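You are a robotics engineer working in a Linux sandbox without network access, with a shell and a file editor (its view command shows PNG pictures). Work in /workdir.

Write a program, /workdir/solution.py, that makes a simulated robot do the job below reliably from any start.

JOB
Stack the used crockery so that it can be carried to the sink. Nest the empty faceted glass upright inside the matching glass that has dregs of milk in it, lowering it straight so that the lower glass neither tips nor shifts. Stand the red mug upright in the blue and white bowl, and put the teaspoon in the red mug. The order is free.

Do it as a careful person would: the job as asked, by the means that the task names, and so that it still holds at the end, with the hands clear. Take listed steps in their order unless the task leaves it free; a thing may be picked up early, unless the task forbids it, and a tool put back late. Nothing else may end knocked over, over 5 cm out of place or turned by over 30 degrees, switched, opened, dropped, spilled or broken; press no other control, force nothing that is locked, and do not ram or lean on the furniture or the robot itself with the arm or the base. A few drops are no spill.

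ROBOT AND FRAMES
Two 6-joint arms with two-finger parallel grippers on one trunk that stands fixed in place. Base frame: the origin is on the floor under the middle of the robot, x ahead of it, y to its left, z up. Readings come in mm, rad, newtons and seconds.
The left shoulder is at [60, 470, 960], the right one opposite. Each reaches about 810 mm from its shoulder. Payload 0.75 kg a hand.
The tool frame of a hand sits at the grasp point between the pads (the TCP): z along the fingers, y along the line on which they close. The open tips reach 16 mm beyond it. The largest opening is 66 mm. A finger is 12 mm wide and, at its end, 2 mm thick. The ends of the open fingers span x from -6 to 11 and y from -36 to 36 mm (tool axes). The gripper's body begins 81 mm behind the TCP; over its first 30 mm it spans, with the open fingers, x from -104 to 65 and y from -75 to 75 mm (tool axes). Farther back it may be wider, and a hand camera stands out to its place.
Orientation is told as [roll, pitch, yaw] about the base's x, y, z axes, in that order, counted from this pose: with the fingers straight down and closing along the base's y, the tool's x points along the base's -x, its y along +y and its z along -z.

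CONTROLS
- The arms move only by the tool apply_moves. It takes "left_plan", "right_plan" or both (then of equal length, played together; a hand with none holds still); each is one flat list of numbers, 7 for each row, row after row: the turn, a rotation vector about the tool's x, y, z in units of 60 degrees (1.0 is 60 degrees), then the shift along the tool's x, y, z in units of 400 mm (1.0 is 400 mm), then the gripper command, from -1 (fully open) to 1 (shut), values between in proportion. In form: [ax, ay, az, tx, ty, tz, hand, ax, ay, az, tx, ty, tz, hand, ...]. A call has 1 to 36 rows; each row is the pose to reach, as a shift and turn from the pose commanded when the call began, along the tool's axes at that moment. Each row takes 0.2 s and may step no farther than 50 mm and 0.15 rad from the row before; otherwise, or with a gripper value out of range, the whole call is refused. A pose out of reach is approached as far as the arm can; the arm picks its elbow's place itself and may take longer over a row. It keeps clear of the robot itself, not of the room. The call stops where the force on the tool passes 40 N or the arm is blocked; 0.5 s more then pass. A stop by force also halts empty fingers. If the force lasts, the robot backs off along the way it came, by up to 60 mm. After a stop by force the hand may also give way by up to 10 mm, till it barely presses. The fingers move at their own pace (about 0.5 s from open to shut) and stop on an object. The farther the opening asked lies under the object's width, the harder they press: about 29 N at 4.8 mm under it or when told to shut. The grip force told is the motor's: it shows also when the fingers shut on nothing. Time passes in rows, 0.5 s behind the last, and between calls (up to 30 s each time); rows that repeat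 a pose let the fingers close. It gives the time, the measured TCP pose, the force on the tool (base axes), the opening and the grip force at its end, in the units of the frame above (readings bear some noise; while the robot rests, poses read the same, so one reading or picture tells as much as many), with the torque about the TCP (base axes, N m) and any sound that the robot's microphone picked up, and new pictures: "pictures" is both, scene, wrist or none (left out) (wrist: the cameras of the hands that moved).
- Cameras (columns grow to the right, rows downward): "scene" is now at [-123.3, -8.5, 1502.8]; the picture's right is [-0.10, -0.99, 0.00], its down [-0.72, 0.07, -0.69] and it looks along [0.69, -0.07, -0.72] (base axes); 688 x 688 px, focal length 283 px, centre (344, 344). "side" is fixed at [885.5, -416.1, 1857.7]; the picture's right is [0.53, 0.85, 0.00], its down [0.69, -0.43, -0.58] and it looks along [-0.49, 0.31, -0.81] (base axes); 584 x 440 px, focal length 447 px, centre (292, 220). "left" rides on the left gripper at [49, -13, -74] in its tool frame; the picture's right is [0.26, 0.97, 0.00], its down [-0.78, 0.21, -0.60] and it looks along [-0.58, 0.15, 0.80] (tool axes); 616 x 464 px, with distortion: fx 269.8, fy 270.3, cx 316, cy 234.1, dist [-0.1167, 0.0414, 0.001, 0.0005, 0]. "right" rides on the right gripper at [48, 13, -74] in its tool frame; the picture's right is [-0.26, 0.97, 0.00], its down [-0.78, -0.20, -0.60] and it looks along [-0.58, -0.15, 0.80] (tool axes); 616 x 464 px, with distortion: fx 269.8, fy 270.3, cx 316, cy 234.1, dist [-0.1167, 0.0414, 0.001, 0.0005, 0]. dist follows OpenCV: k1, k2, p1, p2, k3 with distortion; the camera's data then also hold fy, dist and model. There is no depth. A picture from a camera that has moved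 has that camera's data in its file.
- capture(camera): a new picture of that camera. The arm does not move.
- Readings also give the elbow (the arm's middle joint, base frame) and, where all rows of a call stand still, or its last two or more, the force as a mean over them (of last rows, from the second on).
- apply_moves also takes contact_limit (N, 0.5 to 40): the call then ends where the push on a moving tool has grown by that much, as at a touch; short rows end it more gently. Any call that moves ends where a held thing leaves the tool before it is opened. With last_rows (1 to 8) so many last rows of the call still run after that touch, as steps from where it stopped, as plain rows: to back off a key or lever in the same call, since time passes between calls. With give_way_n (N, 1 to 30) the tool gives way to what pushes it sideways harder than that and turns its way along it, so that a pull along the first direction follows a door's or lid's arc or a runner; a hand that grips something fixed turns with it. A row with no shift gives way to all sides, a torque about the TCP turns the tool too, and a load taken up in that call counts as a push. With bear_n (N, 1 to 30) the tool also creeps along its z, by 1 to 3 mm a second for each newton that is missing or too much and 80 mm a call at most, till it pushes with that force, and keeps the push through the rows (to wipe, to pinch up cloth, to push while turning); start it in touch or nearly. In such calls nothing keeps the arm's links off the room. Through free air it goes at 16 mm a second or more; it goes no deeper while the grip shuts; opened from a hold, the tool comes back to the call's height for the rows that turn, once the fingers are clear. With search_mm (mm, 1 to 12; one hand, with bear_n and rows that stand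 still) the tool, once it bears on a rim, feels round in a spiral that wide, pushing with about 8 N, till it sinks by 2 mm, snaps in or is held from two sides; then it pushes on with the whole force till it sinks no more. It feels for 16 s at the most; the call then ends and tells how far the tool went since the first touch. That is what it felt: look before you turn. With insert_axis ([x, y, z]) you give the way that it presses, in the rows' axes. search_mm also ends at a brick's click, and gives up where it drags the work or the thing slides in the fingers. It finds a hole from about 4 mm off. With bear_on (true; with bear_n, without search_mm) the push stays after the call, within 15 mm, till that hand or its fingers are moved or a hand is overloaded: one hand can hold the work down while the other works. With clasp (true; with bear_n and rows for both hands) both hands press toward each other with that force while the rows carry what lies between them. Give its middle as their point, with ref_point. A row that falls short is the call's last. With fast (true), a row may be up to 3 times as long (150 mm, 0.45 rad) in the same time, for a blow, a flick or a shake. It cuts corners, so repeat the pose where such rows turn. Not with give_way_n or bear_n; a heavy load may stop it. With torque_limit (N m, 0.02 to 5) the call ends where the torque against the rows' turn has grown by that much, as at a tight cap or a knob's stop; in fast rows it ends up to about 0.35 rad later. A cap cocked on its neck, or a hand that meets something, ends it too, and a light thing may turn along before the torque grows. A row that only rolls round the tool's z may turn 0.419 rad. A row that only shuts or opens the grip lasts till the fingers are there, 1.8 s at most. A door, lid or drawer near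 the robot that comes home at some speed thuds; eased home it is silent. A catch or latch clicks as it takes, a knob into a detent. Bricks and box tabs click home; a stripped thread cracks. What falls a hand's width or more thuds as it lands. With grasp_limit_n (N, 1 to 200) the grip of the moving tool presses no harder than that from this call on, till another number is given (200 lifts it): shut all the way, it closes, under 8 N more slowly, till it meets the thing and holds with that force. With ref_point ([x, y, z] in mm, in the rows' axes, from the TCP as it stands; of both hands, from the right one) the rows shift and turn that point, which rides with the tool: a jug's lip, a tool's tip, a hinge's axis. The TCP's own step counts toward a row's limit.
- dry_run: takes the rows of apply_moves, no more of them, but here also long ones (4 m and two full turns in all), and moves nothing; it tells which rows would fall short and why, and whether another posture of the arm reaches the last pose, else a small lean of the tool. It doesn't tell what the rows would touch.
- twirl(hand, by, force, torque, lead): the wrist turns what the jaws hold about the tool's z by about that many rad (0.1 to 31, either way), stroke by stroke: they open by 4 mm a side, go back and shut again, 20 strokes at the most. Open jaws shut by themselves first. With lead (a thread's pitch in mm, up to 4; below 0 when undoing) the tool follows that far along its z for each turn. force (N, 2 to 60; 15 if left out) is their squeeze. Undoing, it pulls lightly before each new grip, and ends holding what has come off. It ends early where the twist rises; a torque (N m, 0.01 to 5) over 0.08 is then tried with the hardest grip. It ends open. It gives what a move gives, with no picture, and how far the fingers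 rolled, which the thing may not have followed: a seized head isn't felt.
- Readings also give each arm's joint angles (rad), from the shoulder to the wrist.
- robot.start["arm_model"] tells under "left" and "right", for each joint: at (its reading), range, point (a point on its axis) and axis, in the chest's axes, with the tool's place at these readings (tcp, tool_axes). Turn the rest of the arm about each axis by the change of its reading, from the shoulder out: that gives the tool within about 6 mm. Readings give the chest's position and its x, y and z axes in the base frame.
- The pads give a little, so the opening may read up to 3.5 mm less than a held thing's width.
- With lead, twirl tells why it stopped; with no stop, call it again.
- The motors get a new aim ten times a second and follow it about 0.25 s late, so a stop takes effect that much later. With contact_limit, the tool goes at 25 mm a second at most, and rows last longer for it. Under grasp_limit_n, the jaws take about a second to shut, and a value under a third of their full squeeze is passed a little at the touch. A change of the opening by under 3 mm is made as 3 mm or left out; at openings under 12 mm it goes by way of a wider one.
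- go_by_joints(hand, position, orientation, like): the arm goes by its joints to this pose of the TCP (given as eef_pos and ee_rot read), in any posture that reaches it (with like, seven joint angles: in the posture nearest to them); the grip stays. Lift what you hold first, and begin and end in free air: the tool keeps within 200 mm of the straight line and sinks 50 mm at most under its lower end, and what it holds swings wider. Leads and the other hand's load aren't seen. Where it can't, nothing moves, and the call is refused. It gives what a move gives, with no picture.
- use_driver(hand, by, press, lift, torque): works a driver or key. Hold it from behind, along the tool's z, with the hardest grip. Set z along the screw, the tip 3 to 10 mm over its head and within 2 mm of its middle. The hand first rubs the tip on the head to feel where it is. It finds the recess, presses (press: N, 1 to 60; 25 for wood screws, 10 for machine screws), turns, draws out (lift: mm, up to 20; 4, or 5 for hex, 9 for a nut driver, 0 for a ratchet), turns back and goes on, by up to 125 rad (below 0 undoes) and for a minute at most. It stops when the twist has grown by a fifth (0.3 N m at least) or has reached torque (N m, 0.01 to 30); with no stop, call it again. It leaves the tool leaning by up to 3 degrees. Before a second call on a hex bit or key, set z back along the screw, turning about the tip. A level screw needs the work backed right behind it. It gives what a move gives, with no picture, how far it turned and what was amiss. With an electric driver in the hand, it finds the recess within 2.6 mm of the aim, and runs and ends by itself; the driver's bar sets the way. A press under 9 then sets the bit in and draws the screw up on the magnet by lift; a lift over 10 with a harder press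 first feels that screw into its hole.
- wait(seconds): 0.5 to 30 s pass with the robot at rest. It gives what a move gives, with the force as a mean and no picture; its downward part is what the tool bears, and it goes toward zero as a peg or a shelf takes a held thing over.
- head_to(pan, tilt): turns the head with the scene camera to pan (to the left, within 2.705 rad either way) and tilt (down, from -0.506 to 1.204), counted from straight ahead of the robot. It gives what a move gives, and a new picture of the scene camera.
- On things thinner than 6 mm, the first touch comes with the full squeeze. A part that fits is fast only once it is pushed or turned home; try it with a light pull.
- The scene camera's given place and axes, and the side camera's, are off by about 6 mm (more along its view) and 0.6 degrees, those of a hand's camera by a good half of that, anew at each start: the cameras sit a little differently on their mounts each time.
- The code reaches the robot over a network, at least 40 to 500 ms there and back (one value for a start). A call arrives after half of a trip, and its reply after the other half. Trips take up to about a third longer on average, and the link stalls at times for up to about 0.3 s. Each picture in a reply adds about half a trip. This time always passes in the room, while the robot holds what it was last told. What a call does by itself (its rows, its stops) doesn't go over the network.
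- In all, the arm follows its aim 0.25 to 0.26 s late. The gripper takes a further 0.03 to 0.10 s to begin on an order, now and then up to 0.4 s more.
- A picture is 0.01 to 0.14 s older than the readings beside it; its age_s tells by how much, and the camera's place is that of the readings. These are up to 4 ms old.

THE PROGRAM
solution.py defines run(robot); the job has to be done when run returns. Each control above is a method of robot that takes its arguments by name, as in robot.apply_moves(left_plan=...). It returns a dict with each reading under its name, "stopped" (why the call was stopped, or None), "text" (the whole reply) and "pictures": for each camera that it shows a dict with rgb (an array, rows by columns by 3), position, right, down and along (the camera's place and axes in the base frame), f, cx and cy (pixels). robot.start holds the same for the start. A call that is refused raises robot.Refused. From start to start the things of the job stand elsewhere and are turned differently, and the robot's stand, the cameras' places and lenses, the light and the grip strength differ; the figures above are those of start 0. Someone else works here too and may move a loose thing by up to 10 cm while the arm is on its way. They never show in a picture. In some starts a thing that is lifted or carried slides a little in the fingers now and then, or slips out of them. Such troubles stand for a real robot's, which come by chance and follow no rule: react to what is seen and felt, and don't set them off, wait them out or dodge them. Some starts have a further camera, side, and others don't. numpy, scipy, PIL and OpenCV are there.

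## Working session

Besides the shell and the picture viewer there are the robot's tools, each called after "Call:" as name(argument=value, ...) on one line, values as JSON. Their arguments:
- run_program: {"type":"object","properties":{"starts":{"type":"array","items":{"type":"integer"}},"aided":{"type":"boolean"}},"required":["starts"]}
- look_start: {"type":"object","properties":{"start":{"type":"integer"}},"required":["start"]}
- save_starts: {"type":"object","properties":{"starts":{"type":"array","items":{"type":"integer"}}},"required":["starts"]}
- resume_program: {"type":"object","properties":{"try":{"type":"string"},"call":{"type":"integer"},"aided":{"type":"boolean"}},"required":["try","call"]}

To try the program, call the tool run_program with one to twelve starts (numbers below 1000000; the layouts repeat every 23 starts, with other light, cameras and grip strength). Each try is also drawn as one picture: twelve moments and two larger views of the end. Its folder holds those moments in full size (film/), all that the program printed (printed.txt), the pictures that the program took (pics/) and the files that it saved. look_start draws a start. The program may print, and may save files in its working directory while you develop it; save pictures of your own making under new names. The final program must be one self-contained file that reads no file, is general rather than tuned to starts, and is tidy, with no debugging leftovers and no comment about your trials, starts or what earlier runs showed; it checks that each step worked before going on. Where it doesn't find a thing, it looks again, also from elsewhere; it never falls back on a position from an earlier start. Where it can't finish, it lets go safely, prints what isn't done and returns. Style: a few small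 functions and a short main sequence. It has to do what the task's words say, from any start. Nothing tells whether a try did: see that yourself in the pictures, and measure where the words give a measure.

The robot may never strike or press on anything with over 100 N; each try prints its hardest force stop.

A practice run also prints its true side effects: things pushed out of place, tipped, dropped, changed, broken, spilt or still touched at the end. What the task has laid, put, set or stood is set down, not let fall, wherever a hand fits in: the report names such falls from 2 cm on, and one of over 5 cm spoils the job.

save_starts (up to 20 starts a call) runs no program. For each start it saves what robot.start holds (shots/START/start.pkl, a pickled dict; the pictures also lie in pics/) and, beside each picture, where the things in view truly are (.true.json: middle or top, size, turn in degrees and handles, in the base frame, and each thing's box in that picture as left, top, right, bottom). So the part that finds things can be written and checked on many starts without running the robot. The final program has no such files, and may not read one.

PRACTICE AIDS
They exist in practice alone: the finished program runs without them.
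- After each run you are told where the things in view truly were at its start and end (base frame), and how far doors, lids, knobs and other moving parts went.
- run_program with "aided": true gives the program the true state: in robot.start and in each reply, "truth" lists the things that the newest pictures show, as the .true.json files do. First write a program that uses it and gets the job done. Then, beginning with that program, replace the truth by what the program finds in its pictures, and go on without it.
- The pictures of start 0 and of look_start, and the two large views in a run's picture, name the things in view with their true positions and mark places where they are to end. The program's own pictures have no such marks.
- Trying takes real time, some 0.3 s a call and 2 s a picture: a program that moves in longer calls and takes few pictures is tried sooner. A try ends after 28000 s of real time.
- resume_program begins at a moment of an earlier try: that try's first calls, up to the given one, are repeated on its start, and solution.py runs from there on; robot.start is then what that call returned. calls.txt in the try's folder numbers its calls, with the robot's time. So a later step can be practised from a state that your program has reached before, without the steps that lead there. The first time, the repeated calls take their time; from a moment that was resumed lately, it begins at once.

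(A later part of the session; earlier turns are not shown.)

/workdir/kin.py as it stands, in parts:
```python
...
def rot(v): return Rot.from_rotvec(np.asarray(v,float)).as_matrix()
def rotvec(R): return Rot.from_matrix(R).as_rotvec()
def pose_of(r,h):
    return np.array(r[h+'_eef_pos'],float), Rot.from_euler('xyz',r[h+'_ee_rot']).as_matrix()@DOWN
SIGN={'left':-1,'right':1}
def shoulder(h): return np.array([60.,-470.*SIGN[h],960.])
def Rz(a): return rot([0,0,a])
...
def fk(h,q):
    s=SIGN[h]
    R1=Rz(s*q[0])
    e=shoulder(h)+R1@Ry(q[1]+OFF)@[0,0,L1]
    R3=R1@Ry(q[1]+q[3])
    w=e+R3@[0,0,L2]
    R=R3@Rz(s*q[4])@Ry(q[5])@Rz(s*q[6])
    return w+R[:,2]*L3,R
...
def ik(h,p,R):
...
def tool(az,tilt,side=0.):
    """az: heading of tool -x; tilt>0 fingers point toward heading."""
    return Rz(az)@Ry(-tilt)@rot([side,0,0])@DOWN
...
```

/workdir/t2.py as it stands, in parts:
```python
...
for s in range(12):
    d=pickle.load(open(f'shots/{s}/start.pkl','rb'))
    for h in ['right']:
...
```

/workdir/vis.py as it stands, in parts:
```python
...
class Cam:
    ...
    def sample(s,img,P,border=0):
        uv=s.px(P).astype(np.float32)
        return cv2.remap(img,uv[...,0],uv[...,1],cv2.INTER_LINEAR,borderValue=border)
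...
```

View /workdir/v/a.png

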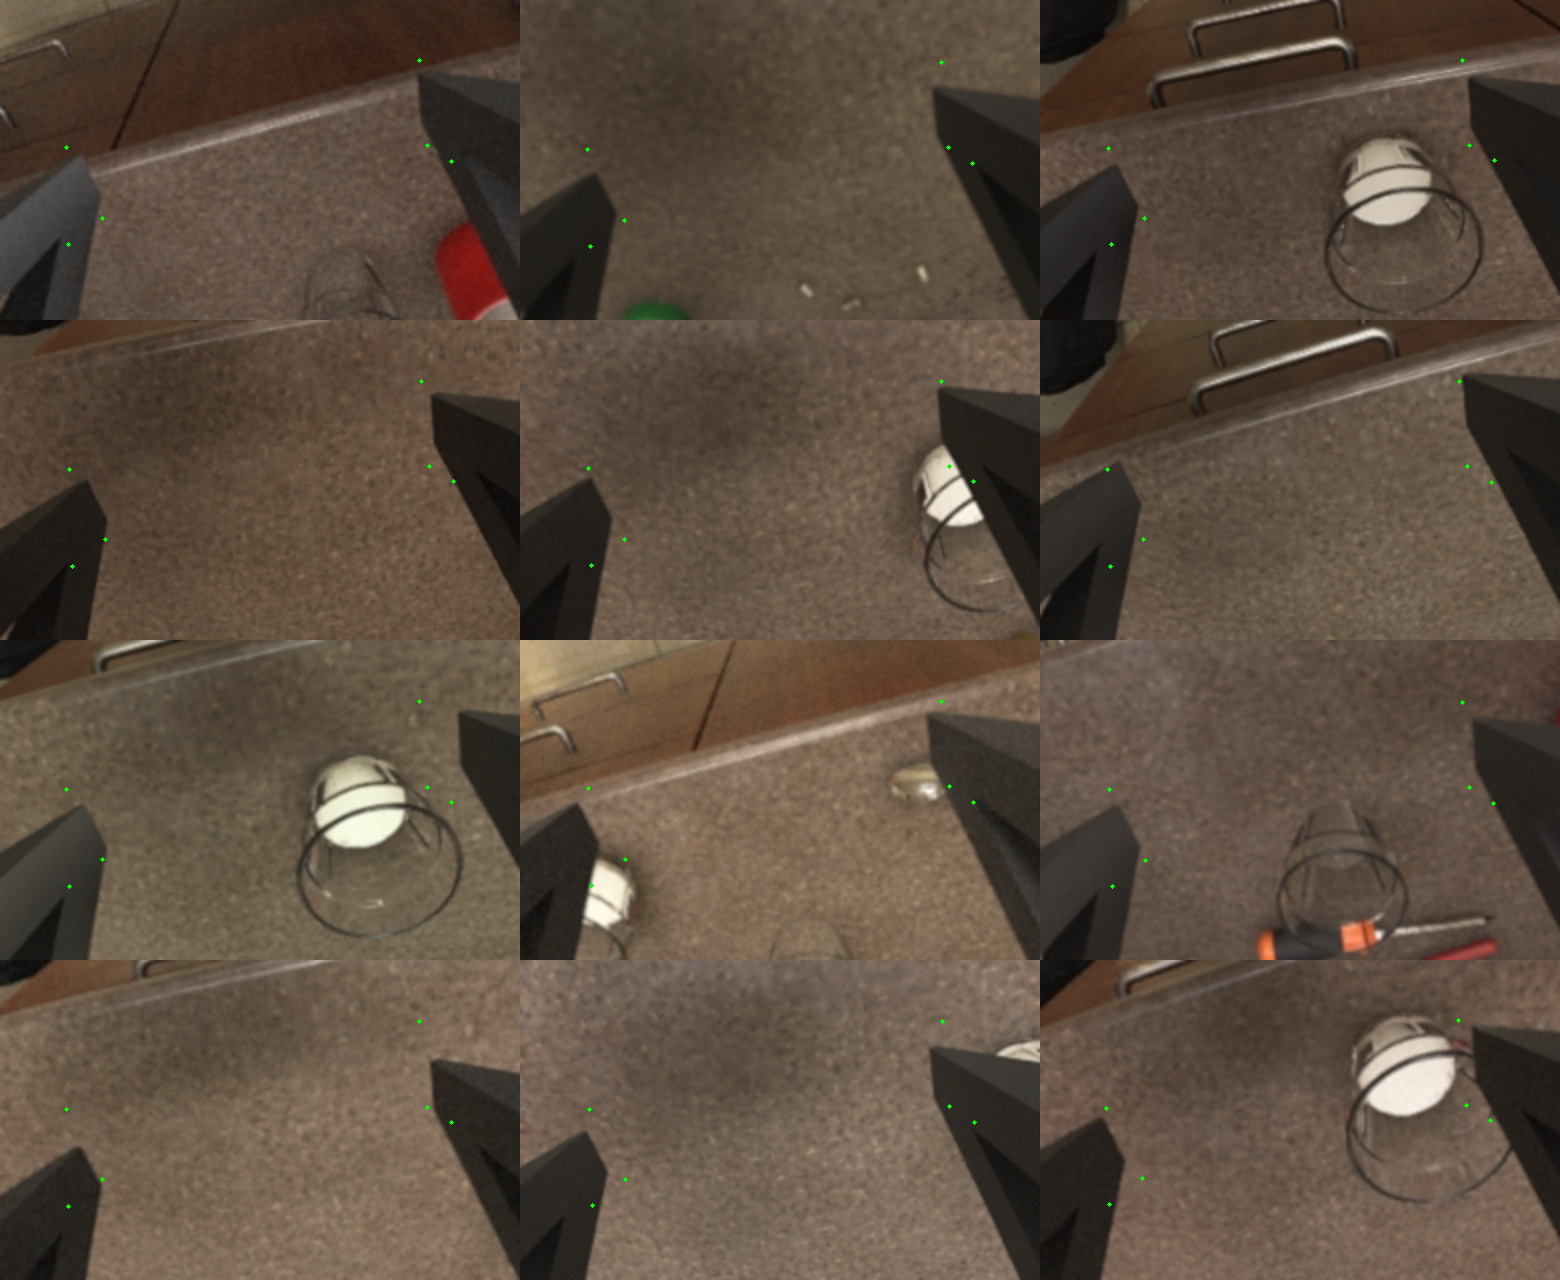

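```bash
cd /workdir
cat > dev.py <<'E'
import pickle,time
from kin import *
np.set_printoptions(suppress=True,precision=2,linewidth=200)
LOG=[]
class Arm:
    def __init__(s,robot,h):
        s.robot,s.h=robot,h; s.r=robot.start; s.cp,s.cR=pose_of(s.r,h); s.g=-1
    def rows(s,poses,**kw):
        for i in range(0,len(poses),36):
            ch=poses[i:i+36];plan=[]
            for p,R in ch:
                plan+=[*(rotvec(s.cR.T@R)/np.radians(60)),*(s.cR.T@(p-s.cp)/400),s.g]
            k=dict(kw)
            if i+36<len(poses): k['pictures']='none'
            s.r=s.robot.apply_moves(**{s.h+'_plan':[float(v) for v in plan]},**k)
            s.cp,s.cR=ch[-1]
            LOG.append((s.h,s.cp,s.cR,s.r))
            if s.r['stopped']: print('STOP',s.r['stopped'])
    def joint(s,p,R,hold=1,**kw):
        q0=ik(s.h,s.cp,s.cR);q1=ik(s.h,p,R)
        n=int(max(np.abs(q1-q0).sum()/0.14,np.linalg.norm(p-s.cp)/25))+1
        s.rows([fk(s.h,q0+(q1-q0)*k/n) for k in range(1,n+1)]+[(p,R)]*hold,**kw)
def save(): pickle.dump(LOG,open('log.pkl','wb'))
E
cat > solution.py <<'E'
import sys; sys.path.insert(0,'/workdir')
from dev import *
def run(robot):
    rng=np.random.default_rng(int(robot.start['pictures']['scene']['f']*10))
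    for h in ['right','left']:
        a=Arm(robot,h)
        for k in range(9):
            while True:
                az=rng.uniform(-0.1,0.8)*SIGN[h];r=rng.uniform(330,600)
                p=shoulder(h)+[r*np.cos(az),r*np.sin(az),rng.uniform(130,200)]
                R=tool(az+rng.uniform(-.6,.6),rng.uniform(0,.7))
                q=ik(h,p,R)
                if q is not None and q[3]>0.55 and 0.4<q[5]<2 and p[0]<560: break
            a.joint(p,R,pictures='none')
            for m in range(3):
                q=ik(h,a.cp,a.cR)+rng.normal(size=7)*[.02,.04,0,.03,.02,.02,.02]
                a.joint(*fk(h,q),hold=m%2*3,pictures='none')
        a.joint(shoulder(h)+[240,0,200],tool(0,0),pictures='none')
    if robot.start['pictures']['scene']['f']>330:
        robot.head_to(pan=0.,tilt=0.)
        R0=tool(-np.pi/2,np.pi/2)
        for roll,g in [(0,-1),(np.pi/2,-1),(np.pi/2,1)]:
            a.g=g
            a.joint(np.array([150,-30,1500.]),R0@Rz(roll),pictures='scene',hold=3)
    save()
E
```

```text
(no output)
```

Call:
run_program(starts=[2,4,5], aided=true)

```text
start 2: the program crashed; ended at 148 s after 75 calls; force stops 0; side effects: none; picture: runs/004_start2/film.png
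truly, at the start (base frame, mm): faceted glass middle [485.0, -198.0, 965.0], turned -20.0 degrees; faceted glass middle [435.0, -442.0, 965.0], turned 76.0 degrees; mug middle [422.0, 134.0, 967.0], turned 160.0 degrees; cereal bowl middle [436.0, 358.0, 954.0], turned -169.0 degrees; teaspoon middle [409.0, -57.0, 927.0], turned -55.0 degrees; black probe middle [645.0, 428.0, 926.0], turned -90.0 degrees; red probe middle [670.0, 428.0, 926.0], turned -90.0 degrees
truly, at the end (base frame, mm): faceted glass middle [485.0, -198.0, 965.0], turned -20.0 degrees; faceted glass middle [435.0, -442.0, 965.0], turned 76.0 degrees; mug middle [422.0, 134.0, 967.0], turned 160.0 degrees; cereal bowl middle [436.0, 358.0, 954.0], turned -169.0 degrees; teaspoon middle [409.0, -57.0, 927.0], turned -55.0 degrees; black probe middle [645.0, 428.0, 926.0], turned -90.0 degrees; red probe middle [670.0, 428.0, 926.0], turned -90.0 degrees
truly, parts that move: tool drawer slides from 0 (shut) to 420 (open) mm: 0 at the start, 0 to 0 on the way, 0 at the end
Traceback (most recent call last):
  File "solution.py", line 24, in run
    a.joint(np.array([150,-30,1500.]),R0@Rz(roll),pictures='scene',hold=3)
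    ~~~~~~~^^^^^^^^^^^^^^^^^^^^^^^^^^^^^^^^^^^^^^^^^^^^^^^^^^^^^^^^^^^^^^^
  File "/workdir/dev.py", line 21, in joint
    n=int(max(np.abs(q1-q0).sum()/0.14,np.linalg.norm(p-s.cp)/25))+1
                     ~~^~~
TypeError: unsupported operand type(s) for -: 'NoneType' and 'float'

start 4: the program ran to its end; ended at 140 s after 74 calls; force stops 0; side effects: none; picture: runs/004_start4/film.png
truly, at the start (base frame, mm): faceted glass middle [348.0, -135.0, 965.0], turned -56.0 degrees; faceted glass middle [443.0, -378.0, 965.0], turned 24.0 degrees; mug middle [399.0, 5.0, 967.0], turned -72.0 degrees; cereal bowl middle [403.0, 349.0, 954.0], turned 119.0 degrees; teaspoon middle [298.0, 128.0, 927.0], turned -99.0 degrees; black probe middle [545.0, 478.0, 926.0], turned -90.0 degrees; red probe middle [570.0, 478.0, 926.0], turned -90.0 degrees; hob screw middle [590.0, -460.0, 928.0], turned -90.0 degrees; hob screw middle [586.0, -550.0, 923.0], turned -87.0 degrees; hob screw middle [612.0, -518.0, 923.0], turned 47.0 degrees; plug fuse middle [619.0, 455.0, 923.0], turned -82.0 degrees; black test lead middle [584.0, 635.0, 923.0]; red test lead middle [608.0, 595.0, 923.0]; blanking cap middle [620.0, -330.0, 944.0], turned -90.0 degrees; gas union middle [620.0, -330.0, 935.0], turned -90.0 degrees; insulating tape middle [600.0, -680.0, 929.0], turned -90.0 degrees
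truly, at the end (base frame, mm): faceted glass middle [348.0, -135.0, 965.0], turned -56.0 degrees; faceted glass middle [443.0, -378.0, 965.0], turned 24.0 degrees; mug middle [399.0, 5.0, 967.0], turned -72.0 degrees; cereal bowl middle [403.0, 349.0, 954.0], turned 119.0 degrees; teaspoon middle [298.0, 128.0, 927.0], turned -99.0 degrees; black probe middle [545.0, 478.0, 926.0], turned -90.0 degrees; red probe middle [570.0, 478.0, 926.0], turned -90.0 degrees; hob screw middle [590.0, -460.0, 928.0], turned -90.0 degrees; hob screw middle [586.0, -550.0, 923.0], turned -87.0 degrees; hob screw middle [612.0, -518.0, 923.0], turned 47.0 degrees; plug fuse middle [619.0, 455.0, 923.0], turned -82.0 degrees; black test lead middle [584.0, 635.0, 923.0]; red test lead middle [608.0, 595.0, 923.0]; blanking cap middle [620.0, -330.0, 944.0], turned -90.0 degrees; gas union middle [620.0, -330.0, 935.0], turned -90.0 degrees; spanner middle [595.0, 265.0, 923.0], turned -42.0 degrees
truly, parts that move: tool drawer slides from 0 (shut) to 420 (open) mm: 0 at the start, 0 to 0 on the way, 0 at the end; multimeter dial turns from -90 (shut) to 90 (open) degrees: 0 at the start, 0 to 0 on the way, 0 at the end

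start 5: the program ran to its end; ended at 136 s after 74 calls; force stops 0; side effects: none; picture: runs/004_start5/film.png
truly, at the start (base frame, mm): faceted glass middle [475.0, -188.0, 965.0], turned 166.0 degrees; faceted glass middle [446.0, -304.0, 965.0], turned 71.0 degrees; mug middle [538.0, 89.0, 967.0], turned -84.0 degrees; cereal bowl middle [467.0, 345.0, 954.0], turned 121.0 degrees; teaspoon middle [409.0, 88.0, 927.0], turned -105.0 degrees; black probe middle [645.0, 478.0, 926.0], turned -90.0 degrees; red probe middle [670.0, 478.0, 926.0], turned -90.0 degrees
truly, at the end (base frame, mm): faceted glass middle [475.0, -188.0, 965.0], turned 166.0 degrees; faceted glass middle [446.0, -304.0, 965.0], turned 71.0 degrees; mug middle [538.0, 89.0, 967.0], turned -84.0 degrees; cereal bowl middle [467.0, 345.0, 954.0], turned 121.0 degrees; teaspoon middle [409.0, 88.0, 927.0], turned -105.0 degrees; black probe middle [645.0, 478.0, 926.0], turned -90.0 degrees; red probe middle [670.0, 478.0, 926.0], turned -90.0 degrees
truly, parts that move: tool drawer slides from 0 (shut) to 420 (open) mm: 0 at the start, 0 to 0 on the way, 0 at the end; multimeter dial turns from -90 (shut) to 90 (open) degrees: 0 at the start, 0 to 0 on the way, 0 at the end
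```

```bash
cd /workdir; cat > t3.py <<'E'
import pickle
from kin import *
np.set_printoptions(suppress=True,precision=1,linewidth=200)
for run in ['004_start4','004_start5']:
  L=pickle.load(open(f'runs/{run}/log.pkl','rb'))
  for h in SIGN:
    D=[];qp=None
    for hh,cp,cR,r in L:
        if hh!=h: continue
        q=np.array(r[h+'_joint angles']);qc=ik(h,cp,cR)
        if qp is not None: D.append((q,q-qp,q-qc))
        qp=q
    q,dq,e=[np.array(x) for x in zip(*D)]
    print(run,h)
    for j in [0,1,3,4,5,6]:
        a=e[dq[:,j]>0.004,j]*1000;b=e[dq[:,j]<-0.004,j]*1000
        print('  j',j,'+ %.1f sd %.1f n%d'%(a.mean(),a.std(),len(a)),' - %.1f sd %.1f n%d'%(b.mean(),b.std(),len(b)))
    if run[-1]=='4' and h=='right':
        for k in range(len(q)): print(q[k,[1,3,5]].round(2)*100,dq[k,[0,1,3,4,5,6]]*1000,e[k,[0,1,3,4,5,6]]*1000)
E
python3 t3.py
```

```text
004_start4 left
  j 0 + 2.9 sd 2.1 n17  - 4.9 sd 2.4 n14
  j 1 + -3.1 sd 2.0 n9  - 27.4 sd 4.4 n17
  j 3 + -8.4 sd 4.8 n10  - 9.8 sd 2.9 n15
  j 4 + -10.3 sd 5.7 n17  - -4.8 sd 2.8 n13
  j 5 + -2.5 sd 3.7 n12  - 4.8 sd 3.8 n16
  j 6 + 0.3 sd 3.5 n16  - 7.5 sd 3.4 n14
004_start4 right
  j 0 + -0.3 sd 2.5 n11  - 4.6 sd 2.5 n16
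  j 1 + -2.6 sd 3.9 n11  - 31.4 sd 6.6 n16
  j 3 + -7.2 sd 3.6 n16  - 5.0 sd 4.5 n12
  j 4 + -6.8 sd 3.9 n13  - -1.5 sd 3.9 n14
  j 5 + -1.4 sd 3.5 n23  - 9.9 sd 3.0 n8
  j 6 + -1.0 sd 3.3 n15  - 3.6 sd 2.8 n17
[ 29.  96. 183.] [-28.   7. -23.  -7.  45. -31.] [ 6.4  0.6  2.9 -6.4 -2.6  2.9]
[ 29.  96. 183.] [ 5.  0. -7. -3. -1. -9.] [ 2.1  8.3  7.2 -7.2  4.2  5.7]
[ 31.  91. 183.] [-10.  14. -43.  -4.   0. -19.] [ 6.6 -0.8 10.2 -5.5 -1.7  9.8]
[  5. 141. 124.] [ -82. -256.  501.    2. -590.  228.] [  5.1  34.5 -10.4  -5.5   7.6  -3.9]
[  2. 142. 125.] [-13. -28.   8.  -3.   7.  46.] [  2.5  36.8 -11.6   0.8   2.1  -6.1]
[  1. 141. 126.] [-10. -16. -14. -35.  15.  -7.] [ 2.3 35.7  1.7 -0.2 -1.1 -2.2]
[ -2. 141. 127.] [  7. -26.   0.  15.   9.  10.] [ -0.1  37.7 -17.2  -9.6   5.2  -6. ]
[-10. 150. 152.] [-454.  -84.   88. -176.  250.  649.] [ 5.1 24.2 -5.5  0.4 -0.4  0.9]
[-15. 151. 156.] [ -2. -49.  15. -14.  38.  13.] [ 0.8 25.4 -7.4  7.8 -1.5 -1.9]
[-17. 152. 157.] [  7. -19.  13.  -3.  11.   8.] [ 0.5 24.7 -4.6  3.5  0.4  1.9]
[-15. 153. 157.] [ 2. 21.  7. -6.  0. -3.] [-1.4 -4.7 -0.3  3.2 -1.4  1.5]
[ 16. 109. 176.] [  -78.   309.  -445.   301.   186. -1232.] [ 4.7 -8.7 11.5 -5.6 -5.9  3.5]
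[ 21. 111. 176.] [ -9.  49.  26.  36.   2. -32.] [ 1.5 -7.9 -5.3 -2.4  4.9  3.2]
[ 25. 111. 176.] [ -2.  40.   2.  -9.   4. -15.] [-2.  -4.9 -0.2 -2.4 -0.1 -1. ]
[ 25. 112. 178.] [ 11.   2.   3. -15.  17. -20.] [-4.7 29.1 -5.7 -2.1 -4.3  1.1]
[ 45.  67. 165.] [ 347.  204. -445.   82. -129.  191.] [-0.2  5.1 -2.3 -6.3 11.2  3.1]
[ 45.  68. 165.] [  5.   0.   3. -14.   0. -16.] [ -1.2  47.7 -19.2  -5.    3.6   3.6]
[ 42.  69. 167.] [  0. -32.  14. -14.  16.  23.] [ 1.9 40.4 -9.  -2.7 -0.1 -2.8]
[ 40.  76. 169.] [  2. -24.  68.  -4.  22.   1.] [ -0.8  41.1 -12.2  -2.4  -2.   -7.4]
[ 13. 130. 124.] [  54. -271.  543.   77. -454.  -28.] [  0.3  33.8 -13.4  -9.   12.    5.6]
[ 13. 129. 123.] [ 11.   0.  -7.   5. -12.   2.] [  2.1   5.4   2.4 -14.   13.8  -0.8]
[ 16. 128. 122.] [  0.  34. -10.   7.  -5. -24.] [ 0.1 -1.9  4.7 -9.2  3.5  4.5]
[ 22. 127. 120.] [ -6.  59. -14.   7. -17.  -4.] [  3.8  -3.9  10.2 -10.4   8.5  -0.4]
[ 10. 131. 139.] [ 161. -121.   38. -305.  188.  622.] [-2.7 30.6 -3.7 -4.2 -4.7 -4.9]
[  6. 132. 142.] [-30. -40.  12.   5.  28.  36.] [ 6.7 31.6 -7.4 -9.8 -3.2  1.2]
[  6. 134. 144.] [-23.  -3.  16.  18.  21.  19.] [ 4.8 30.9 -8.  -6.2  1.1 -0.3]
[  3. 134. 146.] [-20. -23.   2.  -6.  19.  27.] [10.4 28.   2.2 -5.2 -3.3  4.2]
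[  4. 126. 178.] [-425.    4.  -75.   53.  321. -267.] [ 0.8 -3.7  9.6  0.7 -7.   3.3]
[  4. 126. 180.] [ -5.   1.  -5. -11.  23.  20.] [ 1.3  3.8  3.4  3.5 -5.  -4. ]
[  3. 126. 181.] [-3. -7.  1.  0.  9.  0.] [  0.7  31.5  -9.9   2.1  -2.3 -10.5]
[  1. 126. 180.] [ 12. -21.   2.   0. -16.  -6.] [-3.4 30.7 -6.8 -1.4 10.7  6.2]
[ 13. 123. 139.] [ 318.  116.  -33.  -84. -407.  214.] [ 4.5  1.2 -1.7 -5.8 11.9  0.8]
[ 13. 123. 141.] [ 3.  0.  0. -1. 18. 11.] [  3.8   4.9 -12.   -7.2   6.9   2.2]
[ 13. 125. 142.] [-14.   0.  21.   0.  15. -25.] [ 5.4  5.4 -8.6 -1.6  0.2  5.9]
[ 21. 125. 144.] [ -2.  82.   7.  14.  18. -24.] [ 6.9 -2.3 -5.9 -5.2  2.6  4.2]
[-33. 158. 189.] [-326. -534.  325.   78.  454. -168.] [ 7.  15.1 -1.7 -2.  -6.9  5. ]
004_start5 left
  j 0 + -1.2 sd 2.6 n12  - 4.2 sd 2.7 n16
  j 1 + -1.2 sd 2.2 n12  - 31.6 sd 6.9 n13
  j 3 + -8.9 sd 5.3 n12  - 2.4 sd 5.2 n17
  j 4 + -3.6 sd 4.8 n15  - -0.1 sd 4.0 n19
  j 5 + -0.2 sd 5.7 n16  - 7.8 sd 2.2 n14
  j 6 + -2.3 sd 3.9 n15  - 2.9 sd 2.0 n16
004_start5 right
  j 0 + 0.4 sd 2.4 n16  - 5.1 sd 2.8 n13
  j 1 + -3.5 sd 3.0 n13  - 27.7 sd 6.2 n18
  j 3 + -9.6 sd 3.5 n10  - 5.6 sd 6.2 n22
  j 4 + -7.0 sd 4.0 n13  - -1.0 sd 4.1 n19
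  j 5 + -0.2 sd 4.6 n16  - 4.9 sd 3.5 n15
  j 6 + -1.8 sd 3.8 n16  - 6.0 sd 3.2 n17
```

```bash
cd /workdir; cat > dev.py <<'E'
import pickle,time
from kin import *
np.set_printoptions(suppress=True,precision=2,linewidth=200)
LOG=[]
class Arm:
    def __init__(s,robot,h):
        s.robot,s.h=robot,h; s.r=robot.start; s.cp,s.cR=pose_of(s.r,h); s.g=-1
        s.mid=np.array([2.5,14,0,-2,-4,3,2])/1000
    @property
    def pose(s): return pose_of(s.r,s.h)
    @property
    def q(s): return ik(s.h,*s.pose)
    def band(s,q): return np.array([2,15+15*q[1],0,6,2.5,3.5,3])/1000
    def sag(s,q): return s.mid+np.array([0,.015*q[1],0,0,0,0,0])
    def rows(s,poses,**kw):
        for i in range(0,len(poses),36):
            ch=poses[i:i+36];plan=[]
            for p,R in ch:
                plan+=[*(rotvec(s.cR.T@R)/np.radians(60)),*(s.cR.T@(p-s.cp)/400),s.g]
            k=dict(kw)
            if i+36<len(poses): k['pictures']='none'
            s.r=s.robot.apply_moves(**{s.h+'_plan':[float(v) for v in plan]},**k)
            s.cp,s.cR=ch[-1]
            LOG.append((s.h,s.cp,s.cR,s.r))
            if s.r['stopped']: print('STOP',s.r['stopped'])
    def follow(s,qs,hold=1,**kw):
        prev=s.q;lag=prev-ik(s.h,s.cp,s.cR);poses=[]
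        for q in qs:
            new=np.clip(lag-20*(q-prev),s.sag(q)-s.band(q),s.sag(q)+s.band(q))
            if not poses: poses.append(fk(s.h,prev-new))
            lag=new
            poses.append(fk(s.h,q-lag));last=q-prev;prev=q
        q0=s.q
        s.rows(poses+poses[-1:]*hold,**kw)
        moved=np.abs(s.q-q0)>0.003
        s.mid+=0.5*moved*np.clip(s.q-prev,-.01,.01)
    def joint(s,p,R,**kw):
        q0=s.q;q1=ik(s.h,p,R)
        n=int(max(np.abs(q1-q0).sum()/0.14,np.linalg.norm(p-s.pose[0])/25))+1
        s.follow([q0+(q1-q0)*k/n for k in range(1,n+1)],**kw)
    def line(s,p,R,step=20,**kw):
        p0,R0=s.pose;w=rotvec(R@R0.T)
        n=int(max(np.linalg.norm(w)/0.08,np.linalg.norm(p-p0)/step))+1
        s.follow([ik(s.h,p0+(p-p0)*k/n,rot(w*k/n)@R0) for k in range(1,n+1)],**kw)
def save(): pickle.dump(LOG,open('log.pkl','wb'))
E
cat > solution.py <<'E'
import sys; sys.path.insert(0,'/workdir')
from dev import *
def run(robot):
    rng=np.random.default_rng(int(robot.start['pictures']['scene']['f']*10))
    for h in ['right','left']:
        a=Arm(robot,h)
        for k in range(5):
            while True:
                az=rng.uniform(-0.1,0.8)*SIGN[h];r=rng.uniform(330,600)
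                p=shoulder(h)+[r*np.cos(az),r*np.sin(az),rng.uniform(150,200)]
                R=tool(az+rng.uniform(-.6,.6),rng.uniform(0,.7))
                q=ik(h,p,R)
                if q is not None and q[3]>0.55 and 0.4<q[5]<2 and p[0]<560: break
            o=[]
            a.joint(p,R,pictures='none');o.append(a.pose[0]-p)
            for m in range(3):
                a.line(p,R,pictures='none');o.append(a.pose[0]-p)
            print(h,*[x.round(1) for x in o]);o=[]
            for m in range(4):
                p=p-[0,0,12]
                a.line(p,R,step=4,pictures='none');o.append(a.pose[0]-p)
            print('  down',*[x.round(1) for x in o])
        a.joint(shoulder(h)+[240,0,200],tool(0,0),pictures='none')
    robot.head_to(pan=0.,tilt=0.)
    R0=tool(-1.3,np.pi/2+.3)
    for roll,g in [(0,-1),(np.pi/2,-1),(np.pi/2,1)]:
        a.g=g
        a.joint(np.array([150,-30,1480.]),R0@Rz(roll),pictures='scene',hold=3)
    save()
E
python3 -c "
from kin import *
R0=tool(-1.3,np.pi/2+.3)
for r in (0,1.57):print(ik('left',np.array([150,-30,1480.]),R0@Rz(r)))"
```

```text
[ 1.44830324  0.01971494  0.          0.97994084 -0.49393194  0.30233483
  0.43068435]
[ 1.44830324  0.01971494  0.          0.97994084 -0.49393194  0.30233483
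 -1.13931565]
```

Call:
run_program(starts=[2])

```text
start 2: the program ran to its end; ended at 173 s after 87 calls; force stops 0; side effects: none; picture: runs/005_start2/film.png
truly, at the start (base frame, mm): faceted glass middle [485.0, -198.0, 965.0], turned -20.0 degrees; faceted glass middle [435.0, -442.0, 965.0], turned 76.0 degrees; mug middle [422.0, 134.0, 967.0], turned 160.0 degrees; cereal bowl middle [436.0, 358.0, 954.0], turned -169.0 degrees; teaspoon middle [409.0, -57.0, 927.0], turned -55.0 degrees; black probe middle [645.0, 428.0, 926.0], turned -90.0 degrees; red probe middle [670.0, 428.0, 926.0], turned -90.0 degrees
truly, at the end (base frame, mm): faceted glass middle [485.0, -198.0, 965.0], turned -20.0 degrees; faceted glass middle [435.0, -442.0, 965.0], turned 76.0 degrees; mug middle [422.0, 134.0, 967.0], turned 160.0 degrees; cereal bowl middle [436.0, 358.0, 954.0], turned -169.0 degrees; teaspoon middle [409.0, -57.0, 927.0], turned -55.0 degrees
truly, parts that move: tool drawer slides from 0 (shut) to 420 (open) mm: 0 at the start, 0 to 0 on the way, 0 at the end; multimeter dial turns from -90 (shut) to 90 (open) degrees: 0 at the start, 0 to 0 on the way, 0 at the end
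right [-0.9 -1.2  0.1] [-0.1 -0.5 -0.7] [-0.2  0.2  0.2] [-0.1  0.2  0.2]
  down [ 0.8 -0.2  0.7] [ 0.2  0.  -1. ] [-0.3 -1.3 -0.5] [ 0.   0.1 -0.4]
right [ 0.6 -0.3 -2.1] [ 0.8 -0.4  1.2] [ 0.3 -0.5  1.2] [-0.3 -0.8  2.1]
  down [ 0.1 -0.2  1.6] [-0.2 -0.5 -0.3] [ 0.2 -0.2 -0.1] [-0.3  0.5  1.3]
right [ 0.1  1.8 -0.5] [ 1.1 -0.4 -1.5] [-1.2 -1.5 -0.4] [-0.4  0.5  0.2]
  down [ 2. -0.  2.] [ 0.5 -0.6  0.5] [ 0.4 -0.   0.1] [ 0.9  0.2 -0.2]
right [-0.  -1.5 -1.6] [-0.2 -0.8 -2.1] [-0.5 -0.8 -2. ] [-0.4 -0.1 -1.6]
  down [1.3 0.  0.8] [ 0.3 -0.1  0.4] [-0.  -0.4 -0.4] [-0.4 -0.3  1. ]
right [ 0.   0.2 -0.3] [ 0.4 -0.1 -1. ] [-0.8 -0.5  1.6] [ 1.7  0.5 -1.7]
  down [-1.  -0.4  1. ] [-0.9 -0.  -0.6] [-0.5 -0.6  1.4] [-0.1 -0.   0.1]
left [-0.8 -0.5  1.5] [-0.1 -0.5  1.1] [-0.4  0.2  0.4] [-0.6 -0.1  0.1]
  down [ 0.4 -0.  -1.9] [ 0.1  0.4 -0.5] [-0.2  0.9 -0.1] [-0.5 -0.3 -1.1]
left [-1.3 -0.3 -2.1] [0.2 0.7 2.5] [-0.5  0.8 -0.4] [-0.8  0.9 -0.4]
  down [0.3 1.7 0.6] [ 0.1  1.5 -0.7] [-0.1  1.5  0.1] [ 0.   1.5 -0.1]
left [-0.7  0.4  3.4] [0.1 0.4 1.6] [-0.8  0.4 -0.1] [-0.5  0.6 -0.5]
  down [ 0.9 -0.5  0.1] [ 1.5  0.4 -0. ] [ 0.4 -0.3 -0.6] [ 0.8 -0.1  0.3]
left [ 0.3  0.7 -0.6] [ 0.   0.6 -0.1] [-0.1  0.1  0.6] [ 0.2 -0.4 -0.3]
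  down [-0.2  0.3 -0.6] [ 0.   0.1 -0.9] [-0.5  0.3 -1. ] [0.5 0.4 1.3]
left [ 1.2  0.2 -0.7] [-0.1  0.   2.1] [-0.2  0.   0. ] [-0.2  0.  -0.7]
  down [-0.2  0.   0.7] [-0.3  0.1 -0.2] [-0.9  0.   0.6] [-0.2  0.2  0.1]
```

```bash
cd /workdir; cat > t4.py <<'E'
import pickle
from vis import *
L=pickle.load(open('runs/005_start2/log.pkl','rb'))
ims=[]
for k,l in enumerate(L[-3:]):
    r=l[-1];c=Cam(r['pictures']['scene']);p,R=pose_of(r,'left')
    A,Z=np.meshgrid(np.arange(-130,130,.4),np.arange(-260,40,.4))
    ax=R[:,0] if k==0 else R[:,1]
    im=c.sample(c.rgb,p+A[...,None]*ax+Z[...,None]*R[:,2])[:,:,::-1]
    im=(255*(im/255.)**.6).astype(np.uint8).copy()
    for v in range(-120,121,20):
        cv2.line(im,(int((v+130)/.4),0),(int((v+130)/.4),750),(0,255,0) if v==0 else (90,140,90),1);cv2.putText(im,str(v),(int((v+130)/.4)-15,740),0,.4,(0,0,255))
    for v in range(-240,21,20):
        cv2.line(im,(0,int((v+260)/.4)),(650,int((v+260)/.4)),(0,255,0) if v==0 else (90,140,90),1);cv2.putText(im,str(v),(0,int((v+260)/.4)),0,.4,(0,0,255))
    ims.append(im);print(R.T@(c.p-p))
cv2.imwrite('v/a.png',np.hstack(ims))
E
python3 t4.py
```

```text
[-131.79332282 -237.96691774  -64.60863812]
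[-239.79898364  134.02741955  -69.41295451]
[-242.00072513  129.15800744  -66.88129897]
```

View /workdir/v/a.png

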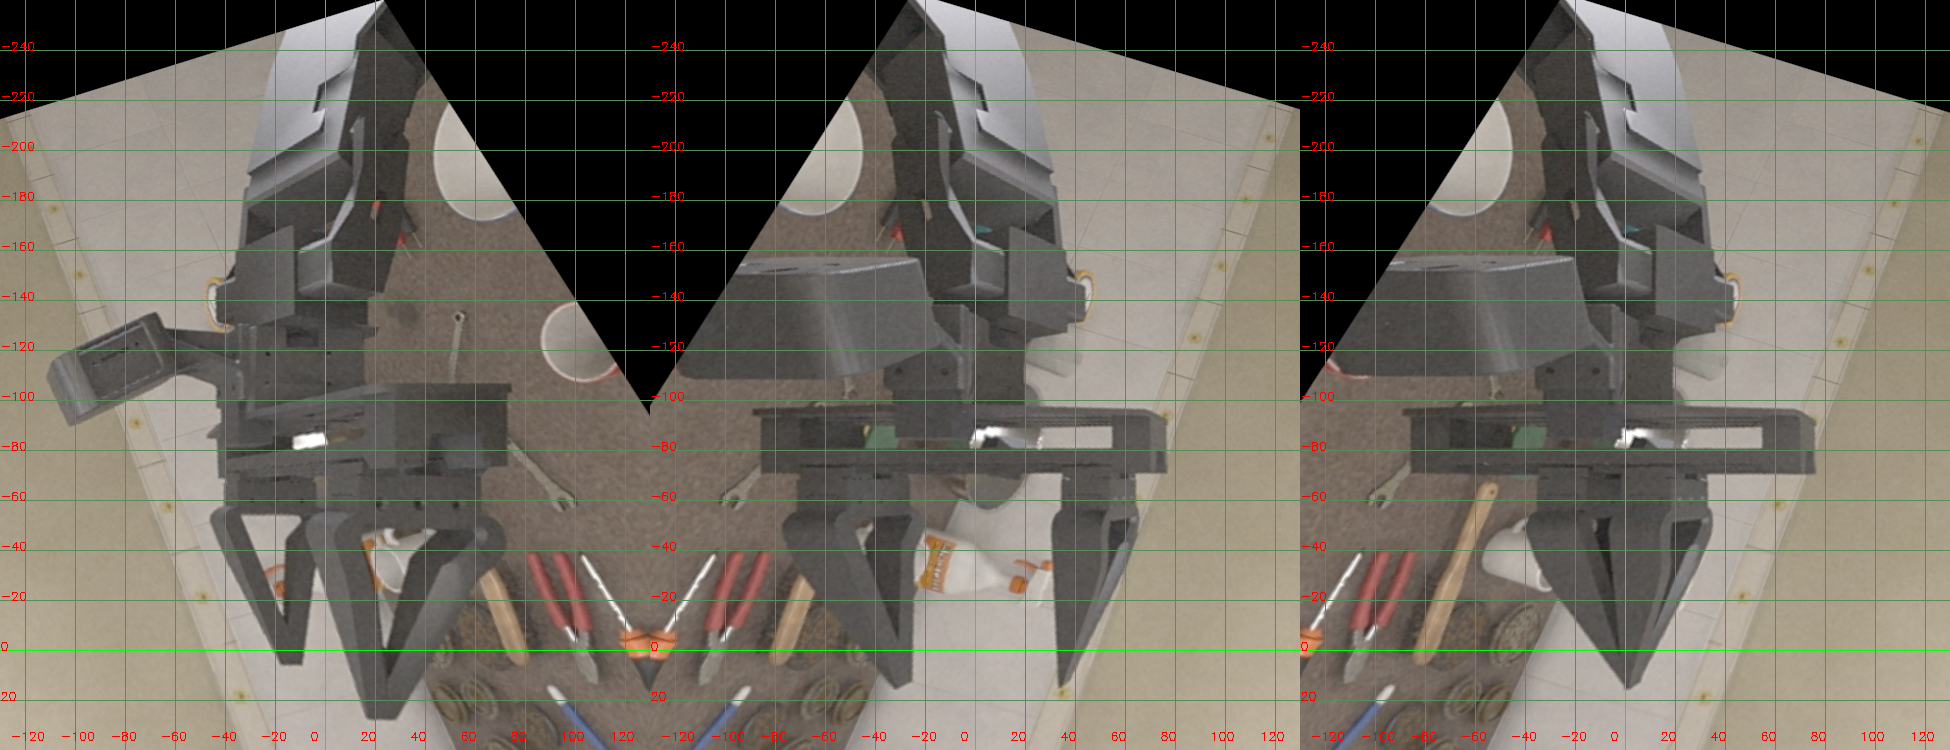

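```bash
cd /workdir
cat > t5.py <<'E'
import pickle
from vis import *
np.set_printoptions(suppress=True,precision=2,linewidth=200)
out=[]
for h in ['right','left']:
  # tips seen on the plane z=16 of the tool frame
  O=[]
  for s in range(40):
    d=pickle.load(open(f'shots/{s}/start.pkl','rb'))
    c=Cam(d['pictures'][h]);p,R=pose_of(d,h)
    X,Y=np.meshgrid(np.arange(30,-45,-.2),np.arange(-65,65,.2),indexing='ij')
    P=np.stack([X,Y*SIGN[h],X*0+16],-1)
    O.append(c.sample(c.rgb,p+P@R.T).astype(np.float32))
  def E(o):
    g=cv2.GaussianBlur(np.log(o+10),(0,0),2)
    return np.minimum(np.sqrt((cv2.Sobel(g,-1,1,0)**2+cv2.Sobel(g,-1,0,1)**2).sum(2)),.5)
  Es=[E(o) for o in O]
  halves=[]
  for x0 in (40,400):
    ref=Es[2][60:260,x0+40:x0+190] if h=='right' else REF[x0]
    for it in range(3):
        sh=[]
        for e in Es:
            m=cv2.matchTemplate(e[10:310,x0-10:x0+240],ref,cv2.TM_CCOEFF_NORMED);y,x=np.unravel_index(m.argmax(),m.shape);sh.append((x-50,y-50))
        sh=np.array(sh,float);sh-=np.median(sh,0) if it<2 else sh.mean(0)
        W=lambda im,t:cv2.warpAffine(im,np.float32([[1,0,-t[0]],[0,1,-t[1]]]),im.shape[1::-1],borderMode=1)
        ref=np.mean([W(e,t) for e,t in zip(Es,sh)],0)[60:260,x0+40:x0+190]
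    globals().setdefault('REF',{})[x0]=ref
    print(h,x0,'sd mm',sh.std(0)*.2,np.abs(sh).max(0)*.2)
    halves.append(np.mean([W(o,t) for o,t in zip(O,sh)],0))
  im=np.hstack([halves[0][:,:325],halves[1][:,325:]])[:,:,::-1]*2
  im=cv2.resize(np.clip(im,0,255).astype(np.uint8),None,fx=2.5,fy=2.5)
  for v in range(-60,61,10):
    u=int((v+65)*12.5);cv2.line(im,(u,0),(u,999),(90,160,90),1);cv2.putText(im,str(v),(u,15),0,.5,(0,0,255))
  for v in range(-40,30,10):
    u=int((30-v)*12.5);cv2.line(im,(0,u),(1700,u),(90,160,90),1);cv2.putText(im,str(v),(0,u),0,.5,(0,0,255))
  out.append(im)
cv2.imwrite('v/a.png',np.vstack(out))
E
python3 t5.py
```

```text
right 40 sd mm [2.74 2.92] [5.84 7.68]
right 400 sd mm [2.24 3.28] [6.58 8.24]
left 40 sd mm [2.21 2.92] [5.18 7.12]
left 400 sd mm [2.5  3.26] [7.35 7.61]
```

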